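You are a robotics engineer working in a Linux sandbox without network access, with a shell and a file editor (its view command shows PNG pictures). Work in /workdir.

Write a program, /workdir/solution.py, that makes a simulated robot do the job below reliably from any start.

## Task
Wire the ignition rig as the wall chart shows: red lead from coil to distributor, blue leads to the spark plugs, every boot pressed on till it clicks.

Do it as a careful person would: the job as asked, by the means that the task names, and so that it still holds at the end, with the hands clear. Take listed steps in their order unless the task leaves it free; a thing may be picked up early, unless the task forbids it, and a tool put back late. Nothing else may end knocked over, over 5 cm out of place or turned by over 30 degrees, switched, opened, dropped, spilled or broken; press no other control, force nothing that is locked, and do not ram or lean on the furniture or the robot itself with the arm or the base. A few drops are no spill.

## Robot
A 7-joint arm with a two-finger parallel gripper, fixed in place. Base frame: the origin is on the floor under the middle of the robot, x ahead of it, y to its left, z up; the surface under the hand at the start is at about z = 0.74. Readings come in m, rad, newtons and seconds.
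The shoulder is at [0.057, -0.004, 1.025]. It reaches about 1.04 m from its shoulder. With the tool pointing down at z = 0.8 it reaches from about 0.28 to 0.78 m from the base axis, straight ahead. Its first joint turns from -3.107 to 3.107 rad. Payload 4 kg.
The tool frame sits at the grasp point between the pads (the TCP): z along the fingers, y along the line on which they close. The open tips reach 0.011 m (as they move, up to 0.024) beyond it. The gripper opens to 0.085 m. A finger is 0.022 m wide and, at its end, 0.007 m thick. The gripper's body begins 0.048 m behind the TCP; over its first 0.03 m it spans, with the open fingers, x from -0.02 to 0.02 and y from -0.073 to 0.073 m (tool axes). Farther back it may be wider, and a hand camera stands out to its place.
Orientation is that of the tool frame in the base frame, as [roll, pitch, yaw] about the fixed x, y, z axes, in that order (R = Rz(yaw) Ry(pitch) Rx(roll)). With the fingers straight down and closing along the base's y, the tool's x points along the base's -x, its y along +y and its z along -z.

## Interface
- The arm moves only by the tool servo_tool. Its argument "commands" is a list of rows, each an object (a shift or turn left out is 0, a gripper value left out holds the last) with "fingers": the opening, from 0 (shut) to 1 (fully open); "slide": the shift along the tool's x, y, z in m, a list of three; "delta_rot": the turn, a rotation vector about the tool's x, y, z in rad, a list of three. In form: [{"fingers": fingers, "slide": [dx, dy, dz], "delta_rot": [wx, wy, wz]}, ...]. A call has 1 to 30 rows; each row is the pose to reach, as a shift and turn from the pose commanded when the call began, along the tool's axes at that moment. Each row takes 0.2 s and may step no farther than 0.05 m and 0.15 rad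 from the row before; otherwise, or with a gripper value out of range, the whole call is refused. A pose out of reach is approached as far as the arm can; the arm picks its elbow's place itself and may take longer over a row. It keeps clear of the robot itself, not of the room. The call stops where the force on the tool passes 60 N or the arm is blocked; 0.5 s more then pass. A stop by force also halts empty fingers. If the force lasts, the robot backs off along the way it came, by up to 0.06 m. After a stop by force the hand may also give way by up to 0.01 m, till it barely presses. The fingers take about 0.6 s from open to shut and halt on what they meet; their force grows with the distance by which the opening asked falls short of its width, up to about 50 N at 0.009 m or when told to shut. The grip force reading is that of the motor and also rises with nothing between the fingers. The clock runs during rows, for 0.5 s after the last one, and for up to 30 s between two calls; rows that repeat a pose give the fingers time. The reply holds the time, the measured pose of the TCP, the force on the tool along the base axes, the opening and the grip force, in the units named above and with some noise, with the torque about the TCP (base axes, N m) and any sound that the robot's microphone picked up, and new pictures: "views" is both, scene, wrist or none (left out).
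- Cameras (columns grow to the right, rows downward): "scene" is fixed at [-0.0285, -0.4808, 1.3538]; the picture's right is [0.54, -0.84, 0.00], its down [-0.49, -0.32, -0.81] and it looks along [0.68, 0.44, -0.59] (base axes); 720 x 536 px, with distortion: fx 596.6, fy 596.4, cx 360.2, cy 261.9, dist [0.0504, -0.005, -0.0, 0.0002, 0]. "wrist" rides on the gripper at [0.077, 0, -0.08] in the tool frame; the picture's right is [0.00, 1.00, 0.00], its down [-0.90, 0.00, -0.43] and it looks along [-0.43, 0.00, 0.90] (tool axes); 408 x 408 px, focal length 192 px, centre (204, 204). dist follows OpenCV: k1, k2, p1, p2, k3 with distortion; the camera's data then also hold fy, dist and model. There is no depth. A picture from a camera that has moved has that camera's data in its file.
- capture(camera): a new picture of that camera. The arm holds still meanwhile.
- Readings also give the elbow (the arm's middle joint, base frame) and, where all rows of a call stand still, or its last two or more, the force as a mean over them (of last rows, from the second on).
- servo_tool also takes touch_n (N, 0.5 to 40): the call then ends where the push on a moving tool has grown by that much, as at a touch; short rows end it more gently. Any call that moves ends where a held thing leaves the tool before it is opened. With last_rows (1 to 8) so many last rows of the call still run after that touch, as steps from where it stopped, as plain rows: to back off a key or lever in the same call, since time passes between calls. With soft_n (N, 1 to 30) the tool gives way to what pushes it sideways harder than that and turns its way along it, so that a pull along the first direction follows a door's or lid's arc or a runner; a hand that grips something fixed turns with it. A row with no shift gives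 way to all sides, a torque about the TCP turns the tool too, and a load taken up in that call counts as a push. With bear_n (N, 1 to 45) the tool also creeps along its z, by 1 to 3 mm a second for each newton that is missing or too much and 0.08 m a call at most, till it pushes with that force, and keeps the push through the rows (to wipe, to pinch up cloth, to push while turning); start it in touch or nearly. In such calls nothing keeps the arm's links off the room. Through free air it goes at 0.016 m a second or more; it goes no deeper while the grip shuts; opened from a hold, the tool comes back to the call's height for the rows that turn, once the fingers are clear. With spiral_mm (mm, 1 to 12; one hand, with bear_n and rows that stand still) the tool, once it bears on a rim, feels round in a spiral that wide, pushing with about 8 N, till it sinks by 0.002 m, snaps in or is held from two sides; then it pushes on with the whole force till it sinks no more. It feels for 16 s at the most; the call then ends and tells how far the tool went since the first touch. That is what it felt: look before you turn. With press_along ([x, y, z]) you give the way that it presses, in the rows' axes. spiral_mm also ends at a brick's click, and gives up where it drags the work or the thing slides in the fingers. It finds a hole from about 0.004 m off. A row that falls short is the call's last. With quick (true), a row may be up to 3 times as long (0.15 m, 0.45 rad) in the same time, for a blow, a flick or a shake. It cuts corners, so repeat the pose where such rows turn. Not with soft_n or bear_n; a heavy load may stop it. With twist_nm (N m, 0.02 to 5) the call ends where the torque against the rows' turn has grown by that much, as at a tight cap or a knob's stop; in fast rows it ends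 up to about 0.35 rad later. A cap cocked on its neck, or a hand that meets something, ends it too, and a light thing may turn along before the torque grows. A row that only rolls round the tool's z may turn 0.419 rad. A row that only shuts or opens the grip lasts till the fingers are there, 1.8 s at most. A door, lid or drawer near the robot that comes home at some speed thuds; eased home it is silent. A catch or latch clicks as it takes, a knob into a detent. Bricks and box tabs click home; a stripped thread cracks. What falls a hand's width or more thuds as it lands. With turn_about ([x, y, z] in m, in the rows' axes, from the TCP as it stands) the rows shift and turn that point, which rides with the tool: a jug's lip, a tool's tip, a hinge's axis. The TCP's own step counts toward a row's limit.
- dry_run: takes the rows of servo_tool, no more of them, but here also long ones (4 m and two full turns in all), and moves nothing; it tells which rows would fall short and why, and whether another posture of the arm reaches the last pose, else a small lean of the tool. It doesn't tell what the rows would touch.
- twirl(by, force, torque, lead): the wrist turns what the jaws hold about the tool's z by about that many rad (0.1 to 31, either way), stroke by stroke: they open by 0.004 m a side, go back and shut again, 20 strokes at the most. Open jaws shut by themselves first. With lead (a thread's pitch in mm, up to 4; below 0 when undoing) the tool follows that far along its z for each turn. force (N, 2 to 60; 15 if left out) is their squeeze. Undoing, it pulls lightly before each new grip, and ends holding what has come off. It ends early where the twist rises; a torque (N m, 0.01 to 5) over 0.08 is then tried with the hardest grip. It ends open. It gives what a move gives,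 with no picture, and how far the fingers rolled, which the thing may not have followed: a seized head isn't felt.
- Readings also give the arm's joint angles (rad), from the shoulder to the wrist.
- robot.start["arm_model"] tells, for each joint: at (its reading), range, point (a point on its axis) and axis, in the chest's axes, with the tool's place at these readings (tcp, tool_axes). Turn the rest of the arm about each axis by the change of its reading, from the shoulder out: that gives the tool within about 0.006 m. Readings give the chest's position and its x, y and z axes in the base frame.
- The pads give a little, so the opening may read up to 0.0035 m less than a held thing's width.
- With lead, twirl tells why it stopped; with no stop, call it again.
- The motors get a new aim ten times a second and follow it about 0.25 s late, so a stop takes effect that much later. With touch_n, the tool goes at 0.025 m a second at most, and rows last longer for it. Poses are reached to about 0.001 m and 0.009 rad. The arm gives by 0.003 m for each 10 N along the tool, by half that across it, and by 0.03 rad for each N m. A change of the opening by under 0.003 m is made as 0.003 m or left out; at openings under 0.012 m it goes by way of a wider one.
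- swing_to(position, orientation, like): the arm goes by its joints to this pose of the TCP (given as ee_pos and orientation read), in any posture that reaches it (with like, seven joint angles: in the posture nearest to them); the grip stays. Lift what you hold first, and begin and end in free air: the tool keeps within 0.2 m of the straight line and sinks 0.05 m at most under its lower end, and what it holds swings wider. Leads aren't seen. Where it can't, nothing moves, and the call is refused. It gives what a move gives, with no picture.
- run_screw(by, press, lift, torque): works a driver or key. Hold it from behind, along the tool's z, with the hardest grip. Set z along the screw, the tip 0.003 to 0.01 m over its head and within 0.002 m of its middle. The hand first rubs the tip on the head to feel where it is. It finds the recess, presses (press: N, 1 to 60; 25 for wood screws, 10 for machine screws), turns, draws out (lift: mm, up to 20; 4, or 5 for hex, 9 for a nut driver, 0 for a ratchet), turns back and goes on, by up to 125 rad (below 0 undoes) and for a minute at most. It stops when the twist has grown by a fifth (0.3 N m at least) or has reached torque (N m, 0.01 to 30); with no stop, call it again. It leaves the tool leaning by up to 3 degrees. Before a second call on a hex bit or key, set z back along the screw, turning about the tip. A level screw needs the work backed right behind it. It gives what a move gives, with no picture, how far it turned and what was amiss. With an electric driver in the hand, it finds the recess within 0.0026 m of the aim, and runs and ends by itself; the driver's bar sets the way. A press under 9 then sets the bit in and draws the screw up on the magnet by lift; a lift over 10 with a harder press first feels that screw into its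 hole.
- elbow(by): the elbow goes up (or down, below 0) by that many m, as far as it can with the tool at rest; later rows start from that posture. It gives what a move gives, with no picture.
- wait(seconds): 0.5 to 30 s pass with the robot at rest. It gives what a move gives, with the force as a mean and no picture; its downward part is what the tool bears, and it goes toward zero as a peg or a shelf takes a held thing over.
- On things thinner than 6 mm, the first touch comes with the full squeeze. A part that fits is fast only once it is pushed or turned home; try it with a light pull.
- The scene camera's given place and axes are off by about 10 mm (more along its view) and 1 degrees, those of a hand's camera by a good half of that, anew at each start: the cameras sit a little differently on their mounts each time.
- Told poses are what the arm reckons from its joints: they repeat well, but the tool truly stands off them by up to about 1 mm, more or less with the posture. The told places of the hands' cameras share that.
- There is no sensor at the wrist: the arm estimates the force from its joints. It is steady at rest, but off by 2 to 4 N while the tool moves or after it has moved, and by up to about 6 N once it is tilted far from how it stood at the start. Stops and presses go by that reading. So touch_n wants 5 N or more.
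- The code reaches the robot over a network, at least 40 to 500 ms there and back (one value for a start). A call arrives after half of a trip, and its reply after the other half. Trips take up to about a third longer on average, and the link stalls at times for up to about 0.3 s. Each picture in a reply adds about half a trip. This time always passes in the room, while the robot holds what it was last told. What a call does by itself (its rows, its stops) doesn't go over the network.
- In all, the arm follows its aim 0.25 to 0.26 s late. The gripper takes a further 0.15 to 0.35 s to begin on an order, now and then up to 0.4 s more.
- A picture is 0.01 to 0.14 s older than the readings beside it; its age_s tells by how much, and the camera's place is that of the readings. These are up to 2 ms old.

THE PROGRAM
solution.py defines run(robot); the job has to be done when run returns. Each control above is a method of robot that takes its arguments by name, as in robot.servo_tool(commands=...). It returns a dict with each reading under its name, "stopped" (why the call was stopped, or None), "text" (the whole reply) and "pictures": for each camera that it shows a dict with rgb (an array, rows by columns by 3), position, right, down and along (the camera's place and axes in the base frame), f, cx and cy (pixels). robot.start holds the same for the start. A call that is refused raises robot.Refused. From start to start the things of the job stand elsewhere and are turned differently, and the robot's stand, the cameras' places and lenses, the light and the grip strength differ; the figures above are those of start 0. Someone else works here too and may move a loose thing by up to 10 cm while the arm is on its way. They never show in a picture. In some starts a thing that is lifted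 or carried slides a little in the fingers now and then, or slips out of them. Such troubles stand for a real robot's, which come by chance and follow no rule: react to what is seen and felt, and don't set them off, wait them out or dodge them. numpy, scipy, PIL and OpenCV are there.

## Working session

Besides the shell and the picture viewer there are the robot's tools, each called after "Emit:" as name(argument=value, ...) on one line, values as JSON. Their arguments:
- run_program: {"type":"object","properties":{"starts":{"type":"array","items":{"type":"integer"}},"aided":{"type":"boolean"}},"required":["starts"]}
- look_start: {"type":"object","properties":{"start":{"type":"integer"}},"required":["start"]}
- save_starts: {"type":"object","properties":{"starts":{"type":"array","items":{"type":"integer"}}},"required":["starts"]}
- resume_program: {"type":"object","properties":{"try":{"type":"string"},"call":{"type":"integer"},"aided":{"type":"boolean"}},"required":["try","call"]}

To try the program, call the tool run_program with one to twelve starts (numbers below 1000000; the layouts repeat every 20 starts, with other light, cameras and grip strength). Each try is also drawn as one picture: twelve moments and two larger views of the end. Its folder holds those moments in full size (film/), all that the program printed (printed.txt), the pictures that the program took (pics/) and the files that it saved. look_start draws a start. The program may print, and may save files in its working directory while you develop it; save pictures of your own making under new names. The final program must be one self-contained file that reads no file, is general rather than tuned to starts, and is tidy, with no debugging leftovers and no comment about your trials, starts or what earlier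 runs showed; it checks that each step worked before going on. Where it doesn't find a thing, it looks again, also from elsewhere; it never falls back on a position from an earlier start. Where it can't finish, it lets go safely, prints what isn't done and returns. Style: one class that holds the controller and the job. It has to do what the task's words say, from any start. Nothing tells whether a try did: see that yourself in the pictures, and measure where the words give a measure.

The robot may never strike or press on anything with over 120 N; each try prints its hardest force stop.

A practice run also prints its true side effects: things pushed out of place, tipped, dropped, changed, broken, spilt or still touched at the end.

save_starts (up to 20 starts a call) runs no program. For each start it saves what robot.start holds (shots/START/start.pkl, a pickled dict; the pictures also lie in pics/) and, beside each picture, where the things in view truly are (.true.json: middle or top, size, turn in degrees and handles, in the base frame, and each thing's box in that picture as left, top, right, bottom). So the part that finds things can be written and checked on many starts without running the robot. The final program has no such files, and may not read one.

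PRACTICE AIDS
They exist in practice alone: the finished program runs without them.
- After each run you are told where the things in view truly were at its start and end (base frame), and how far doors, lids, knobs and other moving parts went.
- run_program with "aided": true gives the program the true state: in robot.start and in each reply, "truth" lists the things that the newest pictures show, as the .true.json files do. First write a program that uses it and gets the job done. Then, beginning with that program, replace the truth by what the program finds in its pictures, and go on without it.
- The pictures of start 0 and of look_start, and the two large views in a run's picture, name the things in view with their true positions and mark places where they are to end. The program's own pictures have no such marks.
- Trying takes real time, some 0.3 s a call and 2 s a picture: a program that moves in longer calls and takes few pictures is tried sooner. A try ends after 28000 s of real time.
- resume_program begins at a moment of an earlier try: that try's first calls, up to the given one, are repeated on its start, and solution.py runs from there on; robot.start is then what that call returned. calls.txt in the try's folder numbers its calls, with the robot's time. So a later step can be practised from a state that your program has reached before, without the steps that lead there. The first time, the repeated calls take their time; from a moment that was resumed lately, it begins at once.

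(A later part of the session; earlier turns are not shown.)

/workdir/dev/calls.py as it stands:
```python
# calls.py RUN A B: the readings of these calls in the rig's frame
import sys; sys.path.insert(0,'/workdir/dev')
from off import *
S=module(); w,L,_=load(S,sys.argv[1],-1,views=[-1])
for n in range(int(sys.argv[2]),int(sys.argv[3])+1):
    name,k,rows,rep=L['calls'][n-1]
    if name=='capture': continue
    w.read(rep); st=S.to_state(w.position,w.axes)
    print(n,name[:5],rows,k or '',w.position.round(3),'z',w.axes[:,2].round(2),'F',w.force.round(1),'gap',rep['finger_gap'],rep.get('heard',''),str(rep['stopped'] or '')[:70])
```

```bash
cd /workdir; cat src/c_calib.py src/d_leads.py
```

```text
    # ------------------------------------------------------------------ finding the rig

    def make_view(self, picture):
        """A picture with its camera's pose in the working frame, the mount's error taken out."""
        told = frame(picture["along"], np.array(picture["right"])).T
        position = picture["position"] + self.mount[:3] @ told
        return Record(picture=picture, position=(position - self.origin) @ self.rig_axes,
                      axes=turn(self.mount[3:]).T @ told @ self.rig_axes,
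                      f=picture["f"], centre=np.array([picture["cx"], picture["cy"]]))

    def take_view(self):
        self.views.append(self.make_view(self.robot.capture(camera="wrist")["pictures"]["wrist"]))

    @staticmethod
    def spot_rig(pictures, near=None):
        """The rough place of the green board with its red cap in the base frame, and how well it matches."""
        cell = 0.005
        xs, ys = (np.arange(-1.0, 1.0, cell),) * 2 if near is None else near[:2, None] + np.arange(-0.36, 0.36, cell)
        yaws = np.radians(np.arange(0, 360, 3)) if near is None else near[3] + np.radians(np.arange(-10, 11))
        maps, counts = np.zeros((2, 2, len(xs) * len(ys)), np.float32)
        for picture in pictures:
            red, green, blue = cv2.split(cv2.GaussianBlur(picture["rgb"].astype(np.float32), (0, 0), 0.7) + 3)
            masks = ((green > 1.17 * red) & (green > 1.08 * blue) & (green > 25),
                     (red > 1.65 * green) & (red > 1.8 * blue) & (red > 40))
            camera = np.array([picture["right"], picture["down"], picture["along"]])
            for found, count, mask, height in zip(maps, counts, masks, (BOXES[0][3], DRUMS[0][3])):
                local = (grid(xs, ys, [height]) - picture["position"]) @ camera.T
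                flat = local[:, :2] / np.maximum(local[:, 2:], 0.05)
                flat *= 1 + picture.get("dist", [0])[0] * dot(flat, flat)[:, None].clip(0, 1)
                pixels = (flat * picture["f"] + [picture["cx"], picture["cy"]]).clip(-99, 9999)
                found += sample(np.float32(mask), pixels) * (local[:, 2] > 0.05)
                count += sample(np.float32(green > 0.6 * np.median(green)), pixels) * (local[:, 2] > 0.05)
        board, cap = np.minimum(maps / np.maximum(counts, 1), 1).reshape(2, len(xs), len(ys))
        offsets = grid(*[np.arange(-62, 63) * cell] * 2).reshape(125, 125, 2)
        best = (-np.inf, None)
        for yaw in yaws:
            x, y = np.moveaxis(offsets @ turn(yaw * UP)[:2, :2], -1, 0)
            plate = 2.0 * ((abs(x) < 0.257) & (abs(y) < 0.065)) - ((abs(x) < 0.29) & (abs(y) < 0.1))
            match = cv2.filter2D(board, -1, plate) + cv2.filter2D(cap, -1, 2.0 * (np.hypot(x - CAP_X, y) < 0.043))
            i, j = np.unravel_index(match.argmax(), match.shape)
            if match[i, j] > best[0]:
                best = (match[i, j], np.array([xs[i], ys[j], 0.0, yaw]))
        return best[1], best[0] * cell ** 2 / (0.514 * 0.13)

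    @staticmethod
    def find_mark(view, point, is_bolt, gate):
        """The pixel of a bolt's head or a post's brass tip near this point, or None."""
        cell = 0.0005
        half = int((gate + 0.008) / cell)
        steps = np.arange(-half, half + 1) * cell
        patch = sample(view.picture["rgb"], project(view, grid(steps, steps, [0]) + point)[0])
        red, green, blue = patch.reshape(len(steps), len(steps), 3).transpose(2, 0, 1).astype(np.float32) + 5
        image = ((red + blue) / 2 - green) / (red + green + blue) if is_bolt else np.log(green)
        inner, outer = (0.0052, 0.008) if is_bolt else (0.003, 0.0052)
        rim = int(outer / cell)
        radius = np.hypot(*np.meshgrid(*[np.arange(-rim, rim + 1) * cell] * 2))
        disc = np.clip((inner - radius) / 0.0015 + 0.5, 0, 1).astype(np.float32)
        match = cv2.matchTemplate(image, disc, cv2.TM_CCOEFF_NORMED, mask=(radius <= outer).astype(np.float32))
        match = np.nan_to_num(match, nan=0, posinf=0, neginf=0)
        i, j = np.unravel_index(match.argmax(), match.shape)
        if match[i, j] < 0.75 or min(i, j) == 0 or max(i, j) == len(match) - 1:
            return None
        fine = [(c - a) / (2 * (2 * b - a - c) + 1e-9) for a, b, c in (match[i - 1:i + 2, j], match[i, j - 1:j + 2])]
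        return project(view, point + np.array([i + fine[0] + rim - half, j + fine[1] + rim - half, 0]) * cell)[0]

    def fit_rig(self):
        """Fit the rig's place and the camera's mount to the bolts and brass tips. Gives the marks that fit, if enough do."""
        pictures = [view.picture for view in self.views]

        def adopt(values):
            self.mount, self.origin, self.rig_axes = values[:6], values[6:9], turn(values[9] * UP)
            self.views = [self.make_view(picture) for picture in pictures]

        def errors(values):
            adopt(values)
            misses = [project(self.views[k], MARKS[i])[0] - pixel for k, i, pixel in seen]
            return np.r_[np.ravel(misses), values[:3] * 30, values[3:6] * 15, values[8] * 60]

        values, misses, seen = np.r_[self.mount, self.place], np.zeros(0), []
        for gate in (0.016, 0.012, 0.008, 0.005, 0.003):
            adopt(values)
            seen = []
            for k, view in enumerate(self.views):
                for i, point in enumerate(MARKS):
                    column, row = project(view, point)[0]
                    if 8 < column < 400 and 8 < row < CLEAR_ROWS and unit(point - view.position)[2] < -0.68:
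                        pixel = self.find_mark(view, point, i < len(BOLTS), gate)
                        if pixel is not None:
                            seen.append((k, i, pixel))
            fit = least_squares(errors, values, loss="cauchy", f_scale=max(0.4, 100 * gate), x_scale=0.01)
            values, misses = fit.x, np.linalg.norm(fit.fun[:2 * len(seen)].reshape(-1, 2), axis=1)
        adopt(values)
        self.set_frame(values[6:])
        good = [i for (_, i, _), miss in zip(seen, misses) if miss < 0.6]
        self.note("fit", len(good), len(seen), np.median(misses), values, np.bincount(good))
        return MARKS[good if len(good) >= max(24, 0.7 * len(seen)) and len(set(good)) >= 8 else []]

    def measure_bench(self):
        """Find the bench's front edge and the wall, where the wood ends."""
        ys = np.arange(-0.3, 0.5, 0.002)
        points = grid(np.arange(-0.4, 0.5, 0.01), ys, [BENCH_TOP])
        warmth = np.full((len(self.views), len(points)), np.nan)
        for row, view in zip(warmth, self.views):
            pixels = project(view, points)[0]
            inside = (pixels > 1).all(1) & (pixels < [406, CLEAR_ROWS]).all(1)
            colour = sample(view.picture["rgb"], pixels[inside]) + 5.0
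            row[inside] = np.log(colour[:, 1] / colour[:, 2])
        columns = warmth.reshape(-1, len(ys))
        drop = columns[:, :-4] - columns[:, 4:]
        known = np.isfinite(drop).sum(0) >= 15
        profile = np.zeros(drop.shape[1])
        profile[known] = np.nanmedian(drop[:, known], axis=0)
        profile, ys = np.convolve(profile, np.ones(3) / 3, "same"), ys[2:-2]
        if (profile * (ys > 0.2)).max() > 0.08:
            self.wall = ys[(profile * (ys > 0.2)).argmax()]
        if (profile * (ys < -0.08)).min() < -0.08:
            self.front = ys[(profile * (ys < -0.08)).argmin()]
        self.bench_measured = profile.max() > 0.08 and profile.min() < -0.08
        self.note("bench", self.front, self.wall, profile.min(), profile.max())

    def locate_rig(self, attempt):
        """Find the rig roughly from afar, then exactly from above, which also tells how the hand's camera sits."""
        pictures = self.robot.start["pictures"]
        if attempt:
            swing = turn(0.5 * (-1) ** attempt * (attempt - 1) * UP)
            place = self.shoulder + swing @ (self.position - self.shoulder)
            self.shift(max(1.15 - self.position[2], 0.0) * UP)
            self.travel(np.r_[place[:2], 1.15], swing @ self.axes)
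            pictures = {name: self.robot.capture(camera=name)["pictures"][name] for name in pictures}
        place, match = max((self.spot_rig([picture]) for picture in pictures.values()), key=lambda found: found[1])
        self.note("spot", place, match)
        if match < 0.4:
            raise Trouble("the rig was not seen")
        self.set_frame(place)
        self.raise_elbow()
        self.views = []
        roll = self.posture(self.position, self.axes).roll
        self.look(MARKS, 1, ranges=(0.36, 0.45), steep=True, roll=roll.clip(-2.2, 2.2))
        for share in (1.3, 0.2, -0.9, -1.9):
            self.look(MARKS, 1, ranges=(0.24, 0.34), steep=True, roll=np.sign(roll) * share)
        self.set_frame(self.spot_rig([view.picture for view in self.views], near=place)[0])
        if not (self.fit_rig()[:, 0] > 0.2).any():
            self.look(MARKS, 2, ranges=(0.2, 0.3), steep=True)
            self.look(BOLTS[2:], 2, ranges=(0.2, 0.35), steep=True)
            if not len(self.fit_rig()):
                raise Trouble("the rig could not be measured")
        self.measure_light()

    # ------------------------------------------------------------------ choosing views

    def hidden_by_rig(self, eyes, points):
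        """Whether the coil, the cap or the plug block stands between each eye and each point."""
        hidden = np.zeros((len(eyes), len(points)), bool)
        rays = eyes[:, None] - points
        for height in (0.77, 0.795, 0.82):
            share = (height - points[:, 2]) / np.maximum(rays[..., 2], 1e-3)
            x, y = np.moveaxis(points[:, :2] + share[..., None] * rays[..., :2], -1, 0)
            inside = (np.hypot(x - CAP_X, y) < 0.043) | (np.hypot(x - COIL_X, y) < 0.026)
            left, right, half, top = BOXES[1]
            hidden |= (share > 0) & (inside | ((height < top) & (left < x) & (x < right) & (abs(y) < half)))
        return hidden

    def information(self, eyes, axes, points, steep):
        """What a picture from each camera pose tells of each point's place, as 3 x 3 matrices."""
        rays = points - eyes[:, None]
        local = rays @ transposed(axes)
        flat = local[..., :2] / np.maximum(local[..., 2:], 1e-3)
        seen = (local[..., 2] > 0.05) & (abs(flat) < 0.92).all(-1) & (flat[..., 1] < np.where(abs(flat[..., 0]) < 0.25, 0.6, 0.1))
        seen &= ~self.hidden_by_rig(eyes, points)
        way = unit(rays)
        seen &= way[..., 2] < (-0.75 if steep else np.interp(points[:, 2], (0.8, 0.95), (-0.55, -0.1)))
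        return (np.eye(3) - way[..., None] * way[..., None, :]) * (seen / dot(rays, rays).clip(0.02))[..., None, None]

    def look(self, points, count, ranges, steep=False, roll=None, margin=0.03, gap=None):
        """Take pictures of these points from the places that add most to the pictures at hand."""
        tries = 4000
        targets = points[self.random.integers(len(points), size=tries)]
        targets += self.random.uniform(0, 1, (tries, 1)) * (points.mean(0) - targets)
        sight = unit(self.random.normal(0, 0.3 if steep else 0.75, (tries, 3)) * [1, 1, 0] - UP)
        eyes = targets - sight * self.random.uniform(*ranges, (tries, 1))
        along = unit(sight - self.random.uniform(0, 1.5, (tries, 1)) * UP + self.random.normal(0, 0.25, (tries, 3)))
        axes = frame(along, heading(self.random.uniform(-np.pi, np.pi, tries)))
        position = eyes - axes @ CAMERA
        posture = self.posture(position, axes)
        rolls = posture.roll
        keep = (posture.strain < -0.05) & (posture.lean > 0.05) & (along[:, 2] < -0.45) & (abs(rolls) < 2.4)
        if roll is not None:
            keep &= abs(rolls - roll) < 0.35
        ease = np.interp(posture.lean, (0.05, 0.3), (0.4, 1.0))
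        position, axes, eyes, rolls, ease = (values[keep] for values in (position, axes, eyes, rolls, ease))
        hard, soft = self.clearances(position, axes, hand_spheres(gap or self.gap), self.obstacles())
        keep = np.flatnonzero((hard.min(1) > max(margin, 0.03)) & (soft.min(1) > margin))[:500]
        position, axes, eyes, rolls, ease = (values[keep] for values in (position, axes, eyes, rolls, ease))
        if not len(keep):
            raise Trouble("no place to look from")
        gains = self.information(eyes, CAMERA_AXES @ transposed(axes), points, steep)
        known = np.eye(3) * 0.03 / np.mean(ranges) ** 2 + np.zeros((len(points), 1, 1))
        for view in self.views:
            known = known + self.information(view.position[None], view.axes[None], points, steep)[0]
        stops = np.c_[position, 0.25 * axes[:, :, 2], 0.25 * rolls]
        here = np.r_[self.position, 0.25 * self.axes[:, 2], 0.25 * self.posture(self.position, self.axes).roll]
        chosen = []
        for _ in range(count):
            worth = np.log(np.linalg.det(known + gains)).mean(1) - np.log(np.linalg.det(known)).mean()
            used = np.vstack([np.zeros(3), eyes[chosen]] + [view.position for view in self.views])
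            worth *= np.minimum(np.linalg.norm(eyes[:, None] - used, axis=-1).min(1) / (0.4 * ranges[0]), 1)
            detour = np.linalg.norm(stops[:, None] - np.vstack([here, stops[chosen]]), axis=-1).min(1)
            chosen.append(int((worth * ease / (1 + 0.6 * detour)).argmax()))
            known = known + gains[chosen[-1]]
        while chosen:
            nearest = min(chosen, key=lambda i: np.linalg.norm(stops[i] - here))
            chosen.remove(nearest)
            try:
                self.unwind()
                self.travel(position[nearest], axes[nearest])
                if gap and self.gap != gap:
                    self.set_gap(gap)
            except Trouble:
                continue
            self.take_view()
            here = stops[nearest]


    # ------------------------------------------------------------------ seeing the leads

    def measure_light(self):
        """The gains that turn the bench's wood into its nominal colour."""
        points = grid(np.arange(-0.45, 0.45, 0.01), np.r_[-0.11:-0.08:0.01, 0.08:0.28:0.01], [BENCH_TOP])
        colours = []
        for view in self.views:
            pixels = project(view, points)[0]
            colours.append(sample(view.picture["rgb"], pixels[(pixels > 1).all(1) & (pixels < [406, CLEAR_ROWS]).all(1)]))
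        self.gains = np.float32(WOOD / np.median(np.vstack(colours), axis=0))

    def segment(self, view):
        """Give a view, at twice its size, its brightness and for each colour the depth inside that colour's patches."""
        if hasattr(view, "maps"):
            return
        colour = cv2.GaussianBlur(view.picture["rgb"] * self.gains, (0, 0), 0.4)
        red, green, blue = cv2.split(cv2.resize(colour, None, fx=2, fy=2, interpolation=cv2.INTER_CUBIC))
        value = np.maximum(np.maximum(red, green), blue)
        warm, greenish = (red - blue) / (red + 0.1), (green - (red + blue) / 2) / (green + 0.1)
        bluish, reddish = (blue - (red + green) / 2) / (blue + 0.1), (red - green) / (red + 0.1)

        grey = (warm < 0.22) & (greenish < 0.1) & (bluish < 0.17)
< truncated lines 246-256 >
....position + rays * (BENCH_TOP - view.position[2]) / np.minimum(rays[:, 2:], -1e-3)
        on_bench = (abs(ground[:, 0]) < BENCH_END + 0.01) & (ground[:, 1] > self.front) & (ground[:, 1] < self.wall + 0.1)
        on_bench = cv2.resize(on_bench.astype(np.uint8).reshape(204, 204), value.shape) > 0

        faint = (cv2.morphologyEx(bluish, cv2.MORPH_TOPHAT, np.ones((15, 15))) > 0.3) & (bluish > 0.02) & (value > 0.58)
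        masks = {"blue": (bluish > 0.17) & (value > 0.38) | faint, "red": reddish > np.where(rig, 0.53, 0.35),
                 "dark": (warm < np.interp(value, (0.3, 0.55), (0.22, 0.29))) & (greenish < 0.1) & (bluish < 0.2) & (value < 0.62)}
        lead = cv2.dilate((masks["blue"] | masks["red"] | masks["dark"]).astype(np.uint8), np.ones((3, 3))) > 0
        against = np.float32(free * np.where(rig | block, 0.05, np.where(lead, 0.15, 1.0)))
        view.maps = {}
        for name, mask in masks.items():
            inside, outside = (cv2.distanceTransform(m.astype(np.uint8), cv2.DIST_L2, 3) for m in (mask, ~mask))
            trust = np.float32(free & on_bench & ~rig if name == "dark" else free)
            view.maps[name] = cv2.merge([(inside - outside.clip(0, 99)) / 2, trust, against])
        view.edges = cv2.merge([value, cv2.dilate(np.float32(masks["dark"]), np.ones((3, 3))), np.float32(free)])

    @staticmethod
    def silhouette(view, bodies):
        """The pixels, at twice the view's size, that these convex bodies cover."""
        image = np.zeros((816, 816), np.uint8)
        for corners in bodies:
            pixels, depth = project(view, corners.reshape(-1, 3))
            if depth.min() > 0.01:
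                cv2.fillConvexPoly(image, cv2.convexHull(np.int32(2 * pixels + 1)), 1)
        return image > 0

    def evidence(self, points, colour, radius, views=None):
        """How well the views agree that a body of this colour and radius is centred on each point: 1 at best."""
        total, weight = np.zeros(points.shape[:-1]), np.full(points.shape[:-1], 0.7)
        for view in views or self.views:
            self.segment(view)
            pixels, depth = project(view, points)
            inside, trust, against = np.moveaxis(sample(view.maps[colour], 2 * pixels + 0.5), -1, 0)
            share = np.where(inside > 0, trust, against)
            total += share * np.clip(inside * depth / view.f / radius, -2.5, 1)
            weight += share
        return total / weight

    def spot_boots(self):
        """Likely boots: dark bodies with a cord at one end."""
        points = grid(np.arange(-0.62, BENCH_END, 0.005), np.arange(self.front - 0.02, self.wall, 0.005), np.arange(0.7495, 0.9, 0.005))
        for view in self.views:
            points = points[self.evidence(points, "dark", 0.007, [view]) > -0.4]
        worth = self.evidence(points, "dark", 0.007)
        keep = (worth > 0.25) & (self.furniture_distance(points) > 0.004)
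        points, worth = points[keep], worth[keep]
        axes = np.vstack([heading(np.linspace(0, 2 * np.pi, max(1, int(36 * np.cos(slope))), endpoint=False)) * np.cos(slope)
                          + np.sin(slope) * UP for slope in np.radians(np.arange(-90, 46, 15))])
        centres = []
        while len(points) and len(centres) < 700:
            centres.append(points[worth.argmax()])
            keep = np.linalg.norm(points - centres[-1], axis=1) > 0.0052
            points, worth = points[keep], worth[keep]
        if not centres:
            return []
        line = np.array(centres)[:, None, None] + axes[:, None] * np.array([-0.032, -0.024, -0.017, -0.004, 0.01])[:, None]
        body = self.evidence(line[:, :, 3:], "dark", 0.007).min(-1)
        stubs = np.array([self.evidence(line[:, :, :3], colour, CORD_RADIUS).mean(-1) for colour in CORD_LENGTH])
        worth = np.minimum(stubs.max(0), 0.6) + np.minimum(body, 0.6)
        worth[np.minimum(stubs.max(0), body) < 0.05] = 0
        found = []
        for _ in range(30):
            if worth.max() < 0.4:
                break
            i, j = np.unravel_index(worth.argmax(), worth.shape)
            colour = list(CORD_LENGTH)[stubs[:, i, j].argmax()]
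            tail = centres[i] - 0.0125 * axes[j]
            worth[np.linalg.norm(line[:, :, 2] - line[i, j, 2], axis=-1) < 0.012] = 0
            boot = max((self.fit_boot(Record(mouth=tail + length * axes[j], axis=axes[j], length=length, post=None))
                        for length in ((SHORT, LONG) if colour == "blue" else (SHORT,))), key=lambda fitted: fitted.quality)
            if boot.quality > 0.3:
                found.append((colour, boot))
        return found

    def overlap(self, boot, other):
        return np.linalg.norm(self.boot_core(boot)[:, None] - self.boot_core(other), axis=-1).min() < 0.011

    def outline(self, boot, view, gate):
        """Points of a boot's outline in a view, their outward normals, and the edges found near them."""
        stations = [(0.0, BOOT_RADIUS), (boot.length - 0.006, BOOT_RADIUS), (boot.length, 0.0055)]
        ring = RING @ frame(boot.axis, [0.3, 0.5, 0.8]).T
        corners = np.vstack([boot.mouth - back * boot.axis + radius * ring for back, radius in stations])
        pixels, depth = project(view, corners)
        if depth.min() < 0.04 or pixels.max(0).min() < 0 or pixels.min() > 408:
            return None
        self.segment(view)
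        hull = cv2.convexHull(np.float32(pixels), returnPoints=False)[:, 0]
        loop = resample(corners[np.r_[hull, hull[0]]], 0.0025)
        points, pixels = (loop[1:] + loop[:-1]) / 2, project(view, loop)[0]
        normals = unit(np.diff(pixels, axis=0))[:, ::-1] * [1, -1]
        pixels = project(view, points)[0]
        normals *= np.sign(dot(normals, pixels - pixels.mean(0)))[:, None]
        reach = max(1.5, gate * view.f / depth.mean())
        steps = np.arange(-reach - 1, reach + 1.01, 0.25)
        value, dark, free = np.moveaxis(sample(view.edges, 2 * (pixels[:, None] + steps[:, None] * normals[:, None]) + 0.5), -1, 0)
        rise = (value[:, 6:-2] - value[:, 2:-6]) / (value[:, :-8] + 0.25) * dark[:, :-8] * (1 - 0.4 * (steps[4:-4] / reach) ** 2)
        best = rise.argmax(1)
        rows = np.arange(len(points))
        open_view = free.min(1) > 0.5
        found = open_view & (rise[rows, best] > 0.16) & (best > 0) & (best < rise.shape[1] - 1)
        return Record(view=view, points=points[found], normals=normals[found], scale=depth.mean() / view.f,
                      edges=(pixels + steps[4:-4][best, None] * normals)[found], count=open_view.sum())

    def fit_boot(self, boot, views=None, gates=(0.007, 0.005, 0.003, 0.002)):
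        """Move a boot until its outline lies on the edges in the views. Its quality is the share that does."""
        boot = Record(**vars(boot))
        for gate in gates:
            outlines = [found for found in (self.outline(boot, view, gate) for view in views or self.views) if found]
            middle, sides = boot.mouth - boot.axis * boot.length / 2, frame(boot.axis, [0.3, 0.5, 0.8])[:, :2]
            slopes, misses, noise = [np.zeros((0, 6))], [[]], [[]]
            for found in outlines:
                pixels, depth = project(found.view, found.points)
                pull = np.c_[found.normals, -dot(found.normals, pixels - found.view.centre) / found.view.f] @ found.view.axes
                stretch = np.linalg.norm(pull, axis=1)
                pull /= stretch[:, None]
                slopes.append(np.c_[pull, np.cross(found.points - middle, pull) @ sides, np.ones(len(pull))])
                misses.append(dot(found.normals, found.edges - pixels) * depth / found.view.f / stretch)
                noise.append(np.full(len(pull), 0.0003 + 0.3 * found.scale))
            slopes, misses, noise = np.vstack(slopes), np.concatenate(misses), np.concatenate(noise)
            rims = boot.mouth - np.outer((0, boot.length - 0.006), boot.axis) - BOOT_RADIUS * frame(boot.axis, UP + 1e-6)[:, 0]
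            lifts = np.c_[[UP, UP], np.cross(rims - middle, UP) @ sides, [0, 0]]
            sunk = np.where(rims[:, 1] > self.front, BENCH_TOP - 0.0005 - rims[:, 2], -1)
            step, left, resting = np.zeros(6), misses, sunk > 0
            for _ in range(5):
                weights = 1 / (noise ** 2 + (gate / 6) ** 2 + left ** 2)
                knowledge = slopes.T @ (slopes * weights[:, None]) + np.diag(np.array([0.004] * 3 + [0.15] * 2 + [0.0002]) ** -2)
                support = 1e9 * lifts.T * resting
                step = np.linalg.solve(knowledge + support @ lifts, slopes.T @ (weights * misses) + support @ sunk)
                left, resting = misses - slopes @ step, sunk > lifts @ step
            boot.axis = turn(sides @ step[3:5]) @ boot.axis
            boot.mouth = middle + step[:3] + boot.axis * boot.length / 2
        boot.doubt = np.sqrt(np.linalg.eigvalsh(np.linalg.inv(knowledge)[:3, :3])[-1])
        boot.quality = (abs(left) < 1.5 * noise).sum() / (sum(found.count for found in outlines) + 10)
        *inside, beyond = self.evidence(boot.mouth + np.outer((-0.015, -0.007, 0.005), boot.axis), "dark", 0.005, views)
        boot.quality -= 0.4 * (max(beyond + 0.3, 0) + max(0.3 - min(inside), 0)) + 150 * max(boot.doubt - 0.0012, 0)
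        return boot

    def trace(self, colour, boot, taken, goal=None):
        """Follow the cord from a boot's tail to its other boot, which may be known, keeping off what is taken."""
        step, length = 0.008, CORD_LENGTH[colour]
        far_length = LONG if colour == "blue" and boot.length == SHORT else SHORT
        bends = np.vstack([np.zeros((1, 3))] + [angle * RING[first::3] for first, angle in ((0, 0.16), (1, 0.34), (2, 0.34))])
        points, ways, scores = (boot.mouth - boot.length * boot.axis)[None], -boot.axis[None], np.zeros(1)
        history, best = [], None
        for count in range(1, int(length / step) + 4):
            sides = frame(ways, [0.3, 0.5, 0.8])
            ways = unit(ways[:, None] + bends @ transposed(sides)).reshape(-1, 3)
            parents = np.repeat(np.arange(len(points)), len(bends))
            history.append([points, None])
            points = points[parents] + step * ways
            scores = (scores[:, None] - 2.0 * dot(bends, bends)).ravel() + self.evidence(points, colour, CORD_RADIUS)
            scores -= 300 * np.clip(0.0025 + np.where(points[:, 1] > self.front, BENCH_TOP, 0) - points[:, 2], 0, None)
            scores -= 250 * np.clip(0.005 - taken(points), 0, None)
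            if goal:
                to_go = goal.mouth + (goal.length + min(0.04, max(length - count * step, 0))) * UP - points
                scores -= 40 * np.clip(np.linalg.norm(to_go, axis=1) - max(length - 0.02 - count * step, 0.012), 0, None)
            order = np.argsort(-scores)
            cells = np.c_[np.floor(points[order] / 0.003), np.round(ways[order] * 1.5)] @ 1009.0 ** np.r_[0:3, -1, -1.3, -1.6]
            keep = order[np.sort(np.unique(cells, return_index=True)[1])[:220]]
            points, ways, scores = points[keep], ways[keep], scores[keep]
            history[-1][1] = parents[keep]
            if abs(count * step - length) < 0.025:
                body = points[:, None] + ways[:, None] * np.linspace(0.006, far_length - 0.006, 4)[:, None]
                worth = ((scores / count * length / step + 6 * self.evidence(body, "dark", 0.007).mean(1))
                         - ((count * step - length) / 0.014) ** 2) / (length / step + 6)
                if best is None or worth.max() > best[0]:
                    best = (worth.max(), count, worth.argmax(), points[worth.argmax()], ways[worth.argmax()])
        score, count, index, tail, way = best
        line = [tail]
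        for earlier, parents in history[count - 1::-1]:
            index = parents[index]
            line.append(earlier[index])
        far = Record(mouth=tail + far_length * way, axis=way, length=far_length, post=None)
        return Record(colour=colour, points=np.array(line[::-1]), boots=[boot, goal or far], score=score)

    def seated_boot(self, post):
        length, depth = (LONG, 0.0165) if "plug" in post else (SHORT, 0.0113)
        return Record(mouth=POSTS[post] - depth * UP, axis=-UP, length=length, post=post, quality=1.0)

    def still_seated(self, colour, post):
        """Whether the views show a boot right down on this post, with its cord rising from it."""
        seat = self.seated_boot(post)
        fitted = self.fit_boot(seat, gates=(0.005, 0.003, 0.002))
        cord = self.evidence(seat.mouth + np.outer(seat.length + np.array([0.004, 0.008, 0.012]), UP), colour, CORD_RADIUS)
        if cord.mean() < -0.2 or (fitted.quality > 0.25 and fitted.mouth[2] - seat.mouth[2] > 0.0025): self.note("seat", post, cord.mean(), fitted.quality, fitted.mouth - seat.mouth)
        raised = self.popped and fitted.quality > 0.3 and fitted.mouth[2] - seat.mouth[2] > 0.003
        return cord.mean() > (-0.9 if self.popped else -1.5) and not raised

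    def find_leads(self):
        """Build the picture of all five leads from the views at hand."""
        self.cords, self.guesses = [], []

        def taken():
            return self.cloud(resample(cord.points, 0.002) for cord in self.cords)

        def accept(cord):
            if cord.boots[1].post is None:
                cord.boots[1] = self.fit_boot(cord.boots[1])
            self.cords.append(cord)

        anchors = [(colour, [self.seated_boot(post) for post in posts if post in self.seated]) for colour, *posts in WIRING]
        for colour, ends in sorted(anchors, key=lambda anchor: -len(anchor[1])):
            if ends:
                accept(self.trace(colour, ends[0], taken(), *ends[1:]))
        seeds = self.spot_boots()
        traces = []
        while True:
            known = [boot for cord in self.cords for boot in cord.boots]
            wanted = {colour: sum(row[0] == colour for row in WIRING) - sum(cord.colour == colour for cord in self.cords)
                      for colour in CORD_LENGTH}
            traces += [Record(colour=colour, boots=[boot], score=1.0 + boot.quality, made=-1) for colour, boot in seeds]
            seeds = []
            traces = [cord for cord in traces
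                      if wanted[cord.colour] and not any(self.overlap(cord.boots[0], boot) for boot in known)]
            cord = max(traces, key=lambda cord: cord.score, default=None)
            if cord is None or cord.score < 0.1:
                break
            if cord.made < 0 or cord.made < len(self.cords) and (taken()(cord.points) < 0.004).sum() > 1:
                vars(cord).update(vars(self.trace(cord.colour, cord.boots[0], taken())), made=len(self.cords))
                cord.score -= max(0.0, 0.6 - cord.boots[0].quality)
            else:
                accept(cord)
        self.boots = known + [cord.boots[0] for cord in traces]
        self.note("leads", [(c.colour, round(c.score, 2), [(b.post or round(b.quality, 2)) for b in c.boots]) for c in self.cords], len(self.boots))
```

```bash
cd /workdir; grep -n "" runs/016_start31/log.txt | sed -n '/^[0-9]*:\[20[3-9] /,/^[0-9]*:\[26[0-9] /p' | cut -d: -f2- | cut -c1-330
```

```text
[203 t=715 cpu=95] pressed tower 2 True [-0.9 -0.7  0.2] [ 1.  -2.9 18.4] 0.0175
[205 t=716 cpu=95] scene after press_on
[208 t=721 cpu=95] scene after let_go
[208 t=721 cpu=96]    route 1.28 0.0 1.0 [ 1.7  0.8 -0.   2.   1.1  1.2  0.3] [ 1.5  0.4 -0.1  1.7  0.8  1.4  1.3] top 1.03
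[211 t=730 cpu=96]    route 1.48 0.0 1.0 [ 1.5  0.4 -0.1  1.7  0.8  1.4  1.3] [0.9 0.4 0.  1.2 0.1 1.6 1.6] top 1.11
[213 t=736 cpu=97]    route 1.53 0.0 1.0 [1.  0.4 0.  1.2 0.1 1.6 1.6] [ 0.7  0.6  0.3  1.1 -0.1  1.7  0.8] top 1.11
[215 t=742 cpu=98]    route 1.59 0.0 1.0 [ 0.7  0.6  0.3  1.1 -0.1  1.7  0.8] [ 0.5  0.5  0.7  1.6 -0.7  1.3 -0.4] top 1.05
[218 t=752 cpu=99]    route 2.11 0.0 1.0 [ 0.5  0.5  0.6  1.6 -0.6  1.3 -0.5] [ 1.6  0.7  0.3  1.4  0.4  1.6 -1.1] top 1.15
[221 t=761 cpu=99]    route 2.98 0.0 1.0 [ 1.6  0.7  0.3  1.4  0.4  1.6 -1.1] [ 2.3 -1.2  1.   1.4  0.7  1.8  1.5] top 1.15
[224 t=772 cpu=106] leads [('red', 0.46, ['coil', 'centre tower']), ('blue', 0.61, ['tower 1', 'plug 1']), ('blue', 0.65, ['tower 2', 0.51]), ('blue', 0.77, [0.86, 0.74]), ('blue', 0.75, [0.8, 0.5])] 10
[224 t=772 cpu=106] plan plug 2 [0.0145 0.2297 0.7424] [ 0.0804  0.254  -0.9639] risk 2.21 grip 0.75 slant 42.0 side 1.0 depth 0.0075 gap 0.036 e0 -28.0 e1 [10.] spin [38.] swing -68.0
[224 t=772 cpu=106] choice [0.0145 0.2297 0.7424] [(1.5, 0.0)]
[224 t=772 cpu=108] move? gain 1.99 before 5.15 blue [0.0145 0.2297 0.7424] overhang 0.086 risk 0.0 gap 0.024 slant 90.0 depth 0.011 to [0.16  0.212] [-0.0444 -0.0226]
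[224 t=772 cpu=108] relocate
[224 t=772 cpu=109]    route 2.99 0.0 1.0 [ 2.3 -1.2  1.   1.4  0.7  1.8  1.6] [ 2.2 -1.8  1.9  1.7  0.1  0.7  2.3] top 1.29
[229 t=798 cpu=109] at boot [-0.2 -0.8 -0.1] [ 1.3 -0.8  0.1] [ 2.3 -2.   1.6  1.7  0.6  0.7  1.9]
[230 t=800 cpu=109] closed 0.0057 54.7 [ 0.7 -1.4  0.7]
[231 t=800 cpu=109] scene after take
[231 t=800 cpu=110]    route 2.26 0.01 0.0 [ 2.3 -2.   1.6  1.7  0.6  0.7  1.9] [ 2.9 -1.   2.   1.8  1.   1.1  1.2] top 0.88
[234 t=814 cpu=110] scene after carry
[238 t=822 cpu=110] scene after let_go
[238 t=822 cpu=110] UNWIND [ 2.8 -1.   2.   1.8  1.   1.1  1.2]
[238 t=822 cpu=112]    route 3.31 0.26 0.0 [ 2.8 -1.   2.   1.8  1.   1.1  1.2] [ 0.7  0.2 -0.5  1.6  0.3  0.5 -0.3] top 1.33
[239 t=822 cpu=112]    ! servo_tool {'stopped': 'stopped in row 8: the force on the tool passed its limit at 74 N (the readings are from after the stop); the commanded pose is now the measured one'} [-6.2, 1.7, -8.6]
[239 t=830 cpu=113]    route 2.64 0.0 1.0 [ 2.7 -0.7  1.8  1.6  0.8  1.2  1.3] [ 1.7  0.2  0.9  1.6 -0.5  0.6  0.4] top 1.22
[241 t=839 cpu=113]    route 2.16 0.0 1.0 [ 1.4  0.2  0.6  1.6 -0.4  0.6  0.3] [ 0.4  0.6  0.6  1.9 -1.1  1.3  2.3] top 1.18
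[244 t=846 cpu=114]    route 1.12 0.0 1.0 [-0.1  0.5  0.   1.9 -0.9  1.   2.2] [-0.4  0.7  0.1  1.7 -0.7  1.3  2.3] top 0.91
[246 t=850 cpu=114]    route 1.93 0.0 1.0 [-0.4  0.7  0.1  1.7 -0.7  1.3  2.3] [-1.1  0.8 -1.3  2.1 -0.3  0.6  2.7] top 0.98
[249 t=858 cpu=115]    route 1.54 0.0 1.0 [-1.   0.6 -1.   2.1 -0.7  0.7  3. ] [ 0.3  0.5 -0.7  1.1  0.3  1.7  1.7] top 1.09
[252 t=866 cpu=115]    route 1.37 0.0 1.0 [ 0.5  0.5 -0.2  1.1  0.   1.6  1.9] [ 1.2  0.6 -0.   1.1  0.5  1.7  1. ] top 1.09
[254 t=871 cpu=115]    route 1.48 0.0 1.0 [1.2 0.6 0.  1.1 0.5 1.7 1. ] [ 1.3  0.5  0.3  1.5  0.3  1.5 -0.2] top 1.06
[256 t=876 cpu=116] seat tower 2 -1.841377574033564 -0.7626549666884018 [0.0011 0.001  0.0021]
[256 t=876 cpu=125] leads [('red', 0.48, ['coil', 'centre tower']), ('blue', 0.52, ['tower 1', 'plug 1']), ('blue', 0.82, [0.8, 0.53]), ('blue', 0.79, [0.89, 0.87]), ('blue', 0.51, [0.42, 0.87])] 10
[256 t=876 cpu=127]    route 1.68 0.12 0.0 [ 1.3  0.5  0.3  1.5  0.3  1.5 -0.2] [ 0.9  1.   0.4  1.  -0.1  1.6 -0.3] top 1.1
[258 t=896 cpu=127]    route 1.21 0.0 1.0 [ 0.9  1.   0.4  1.  -0.1  1.6 -0.4] [ 0.5  0.6  0.4  1.8 -0.4  0.7 -0.2] top 0.85
[260 t=902 cpu=136] leads [('red', 0.48, ['coil', 'centre tower']), ('blue', 0.52, ['tower 1', 'plug 1']), ('blue', 0.82, [0.81, 0.52]), ('blue', 0.82, [0.87, 0.79]), ('blue', 0.45, [0.38, 0.81])] 10
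```

```bash
cd /workdir; cat dev/scenes.py; python3 dev/calls.py 016_start31 215 245; python3 dev/scenes.py 016_start31 205 300 0.55
```

```text
# scenes.py RUN CALL0 CALL1 [scale] [cam]: pictures taken between two calls
import sys; sys.path.insert(0,'/workdir/dev')
from off import *
run=sys.argv[1]; a,b=int(sys.argv[2]),int(sys.argv[3]); sc=float(sys.argv[4]) if len(sys.argv)>4 else 0.6; cam=sys.argv[5] if len(sys.argv)>5 else 'scene'
L=pickle.load(open('/workdir/runs/%s/log.pkl'%run,'rb'))
fs=sorted(glob.glob('/workdir/runs/%s/pics/*.png'%run),key=lambda f:(int(f.split('/')[-1].split('_')[0]),f))[-len(L['pics']):]
ims=[]
for f,(c,p) in zip(fs,L['pics']):
    if c==cam and a<=p['call']<=b:
        im=cv2.resize(cv2.imread(f)[...,::-1],None,fx=sc,fy=sc,interpolation=cv2.INTER_AREA).copy(); cv2.putText(im,str(p['call']),(3,14),0,0.5,(255,255,0),1); ims.append(im)
mont(ims,max(1,min(len(ims),1300//ims[0].shape[1])))
216 servo 21  [0.145 0.141 0.976] z [-0.32 -0.08 -0.94] F [ 0.7 -0.   0.2] gap 0.0851  
217 elbow 0 {'by': 0.3} [0.145 0.141 0.976] z [-0.32 -0.09 -0.94] F [-0.9 -1.5 -0.6] gap 0.0851  
219 servo 12  [-0.059  0.008  1.103] z [ 0.04  0.09 -0.99] F [ 1.8 -0.   1.1] gap 0.0851  
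220 servo 12  [-0.091 -0.087  0.959] z [ 0.56  0.43 -0.71] F [0.6 0.8 1.4] gap 0.0851  
222 servo 18  [ 0.015 -0.162  1.082] z [-0.5   0.31 -0.81] F [-0.4 -0.7 -1.2] gap 0.0851  
223 servo 17  [0.218 0.099 1.11 ] z [-0.57 -0.22 -0.79] F [-0.1 -1.   1.5] gap 0.0851  
225 servo 12  [0.032 0.206 1.05 ] z [-0.79  0.16 -0.59] F [-0.1 -0.9  0.5] gap 0.0239  
226 servo 12  [0.068 0.201 0.826] z [-0.99  0.08 -0.06] F [ 0.1 -0.5  1.4] gap 0.0239  
228 servo 5  [0.028 0.204 0.823] z [-1.    0.07 -0.06] F [ 0.6 -1.   0.4] gap 0.0239  
229 servo 4 {'touch_n': 8} [0.019 0.205 0.823] z [-1.    0.07 -0.06] F [ 1.3 -0.8  0.1] gap 0.0239  
230 servo 1  [0.019 0.205 0.823] z [-1.    0.07 -0.06] F [ 0.7 -1.4  0.7] gap 0.0057  
232 servo 14 {'touch_n': 12} [0.067 0.182 0.844] z [-0.84 -0.14 -0.52] F [-0.3  0.   1.8] gap 0.0057  
233 servo 14 {'touch_n': 12} [0.095 0.135 0.827] z [-0. -0. -1.] F [ 1.1  0.6 -0.1] gap 0.0057  
235 servo 8  [0.103 0.147 0.766] z [ 0.  0. -1.] F [0.8 0.5 2. ] gap 0.0057  
236 servo 1  [0.103 0.148 0.767] z [ 0.  0. -1.] F [ 1.2 -0.   1. ] gap 0.0296  
237 servo 6  [0.104 0.148 0.817] z [ 0.  0. -1.] F [ 1.3  0.1 -1.2] gap 0.0296  
239 servo 16  [0.105 0.216 1.023] z [-0.1   0.26 -0.96] F [-1.7 -6.2 -8.6] gap 0.0296  stopped in row 8: the force on the tool passed its limit at 74 N (the 
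240 servo 18  [-0.257  0.025  1.179] z [-0.66  0.34 -0.66] F [ 0.4 -1.3 -0.3] gap 0.0296 pop 
241 elbow 0 {'by': 0.3} [-0.256  0.025  1.18 ] z [-0.66  0.34 -0.66] F [ 0.4 -1.3 -0.2] gap 0.0296  
242 servo 13  [0.108 0.129 0.915] z [-0.65  0.   -0.76] F [ 0.4 -0.3  0. ] gap 0.0296  
243 servo 1  [0.109 0.129 0.915] z [-0.65  0.   -0.76] F [ 0.4 -0.1 -0.2] gap 0.0851  
245 servo 7  [0.302 0.147 0.892] z [-0.65 -0.02 -0.76] F [ 1.1 -0.4 -0.1] gap 0.0851  
```

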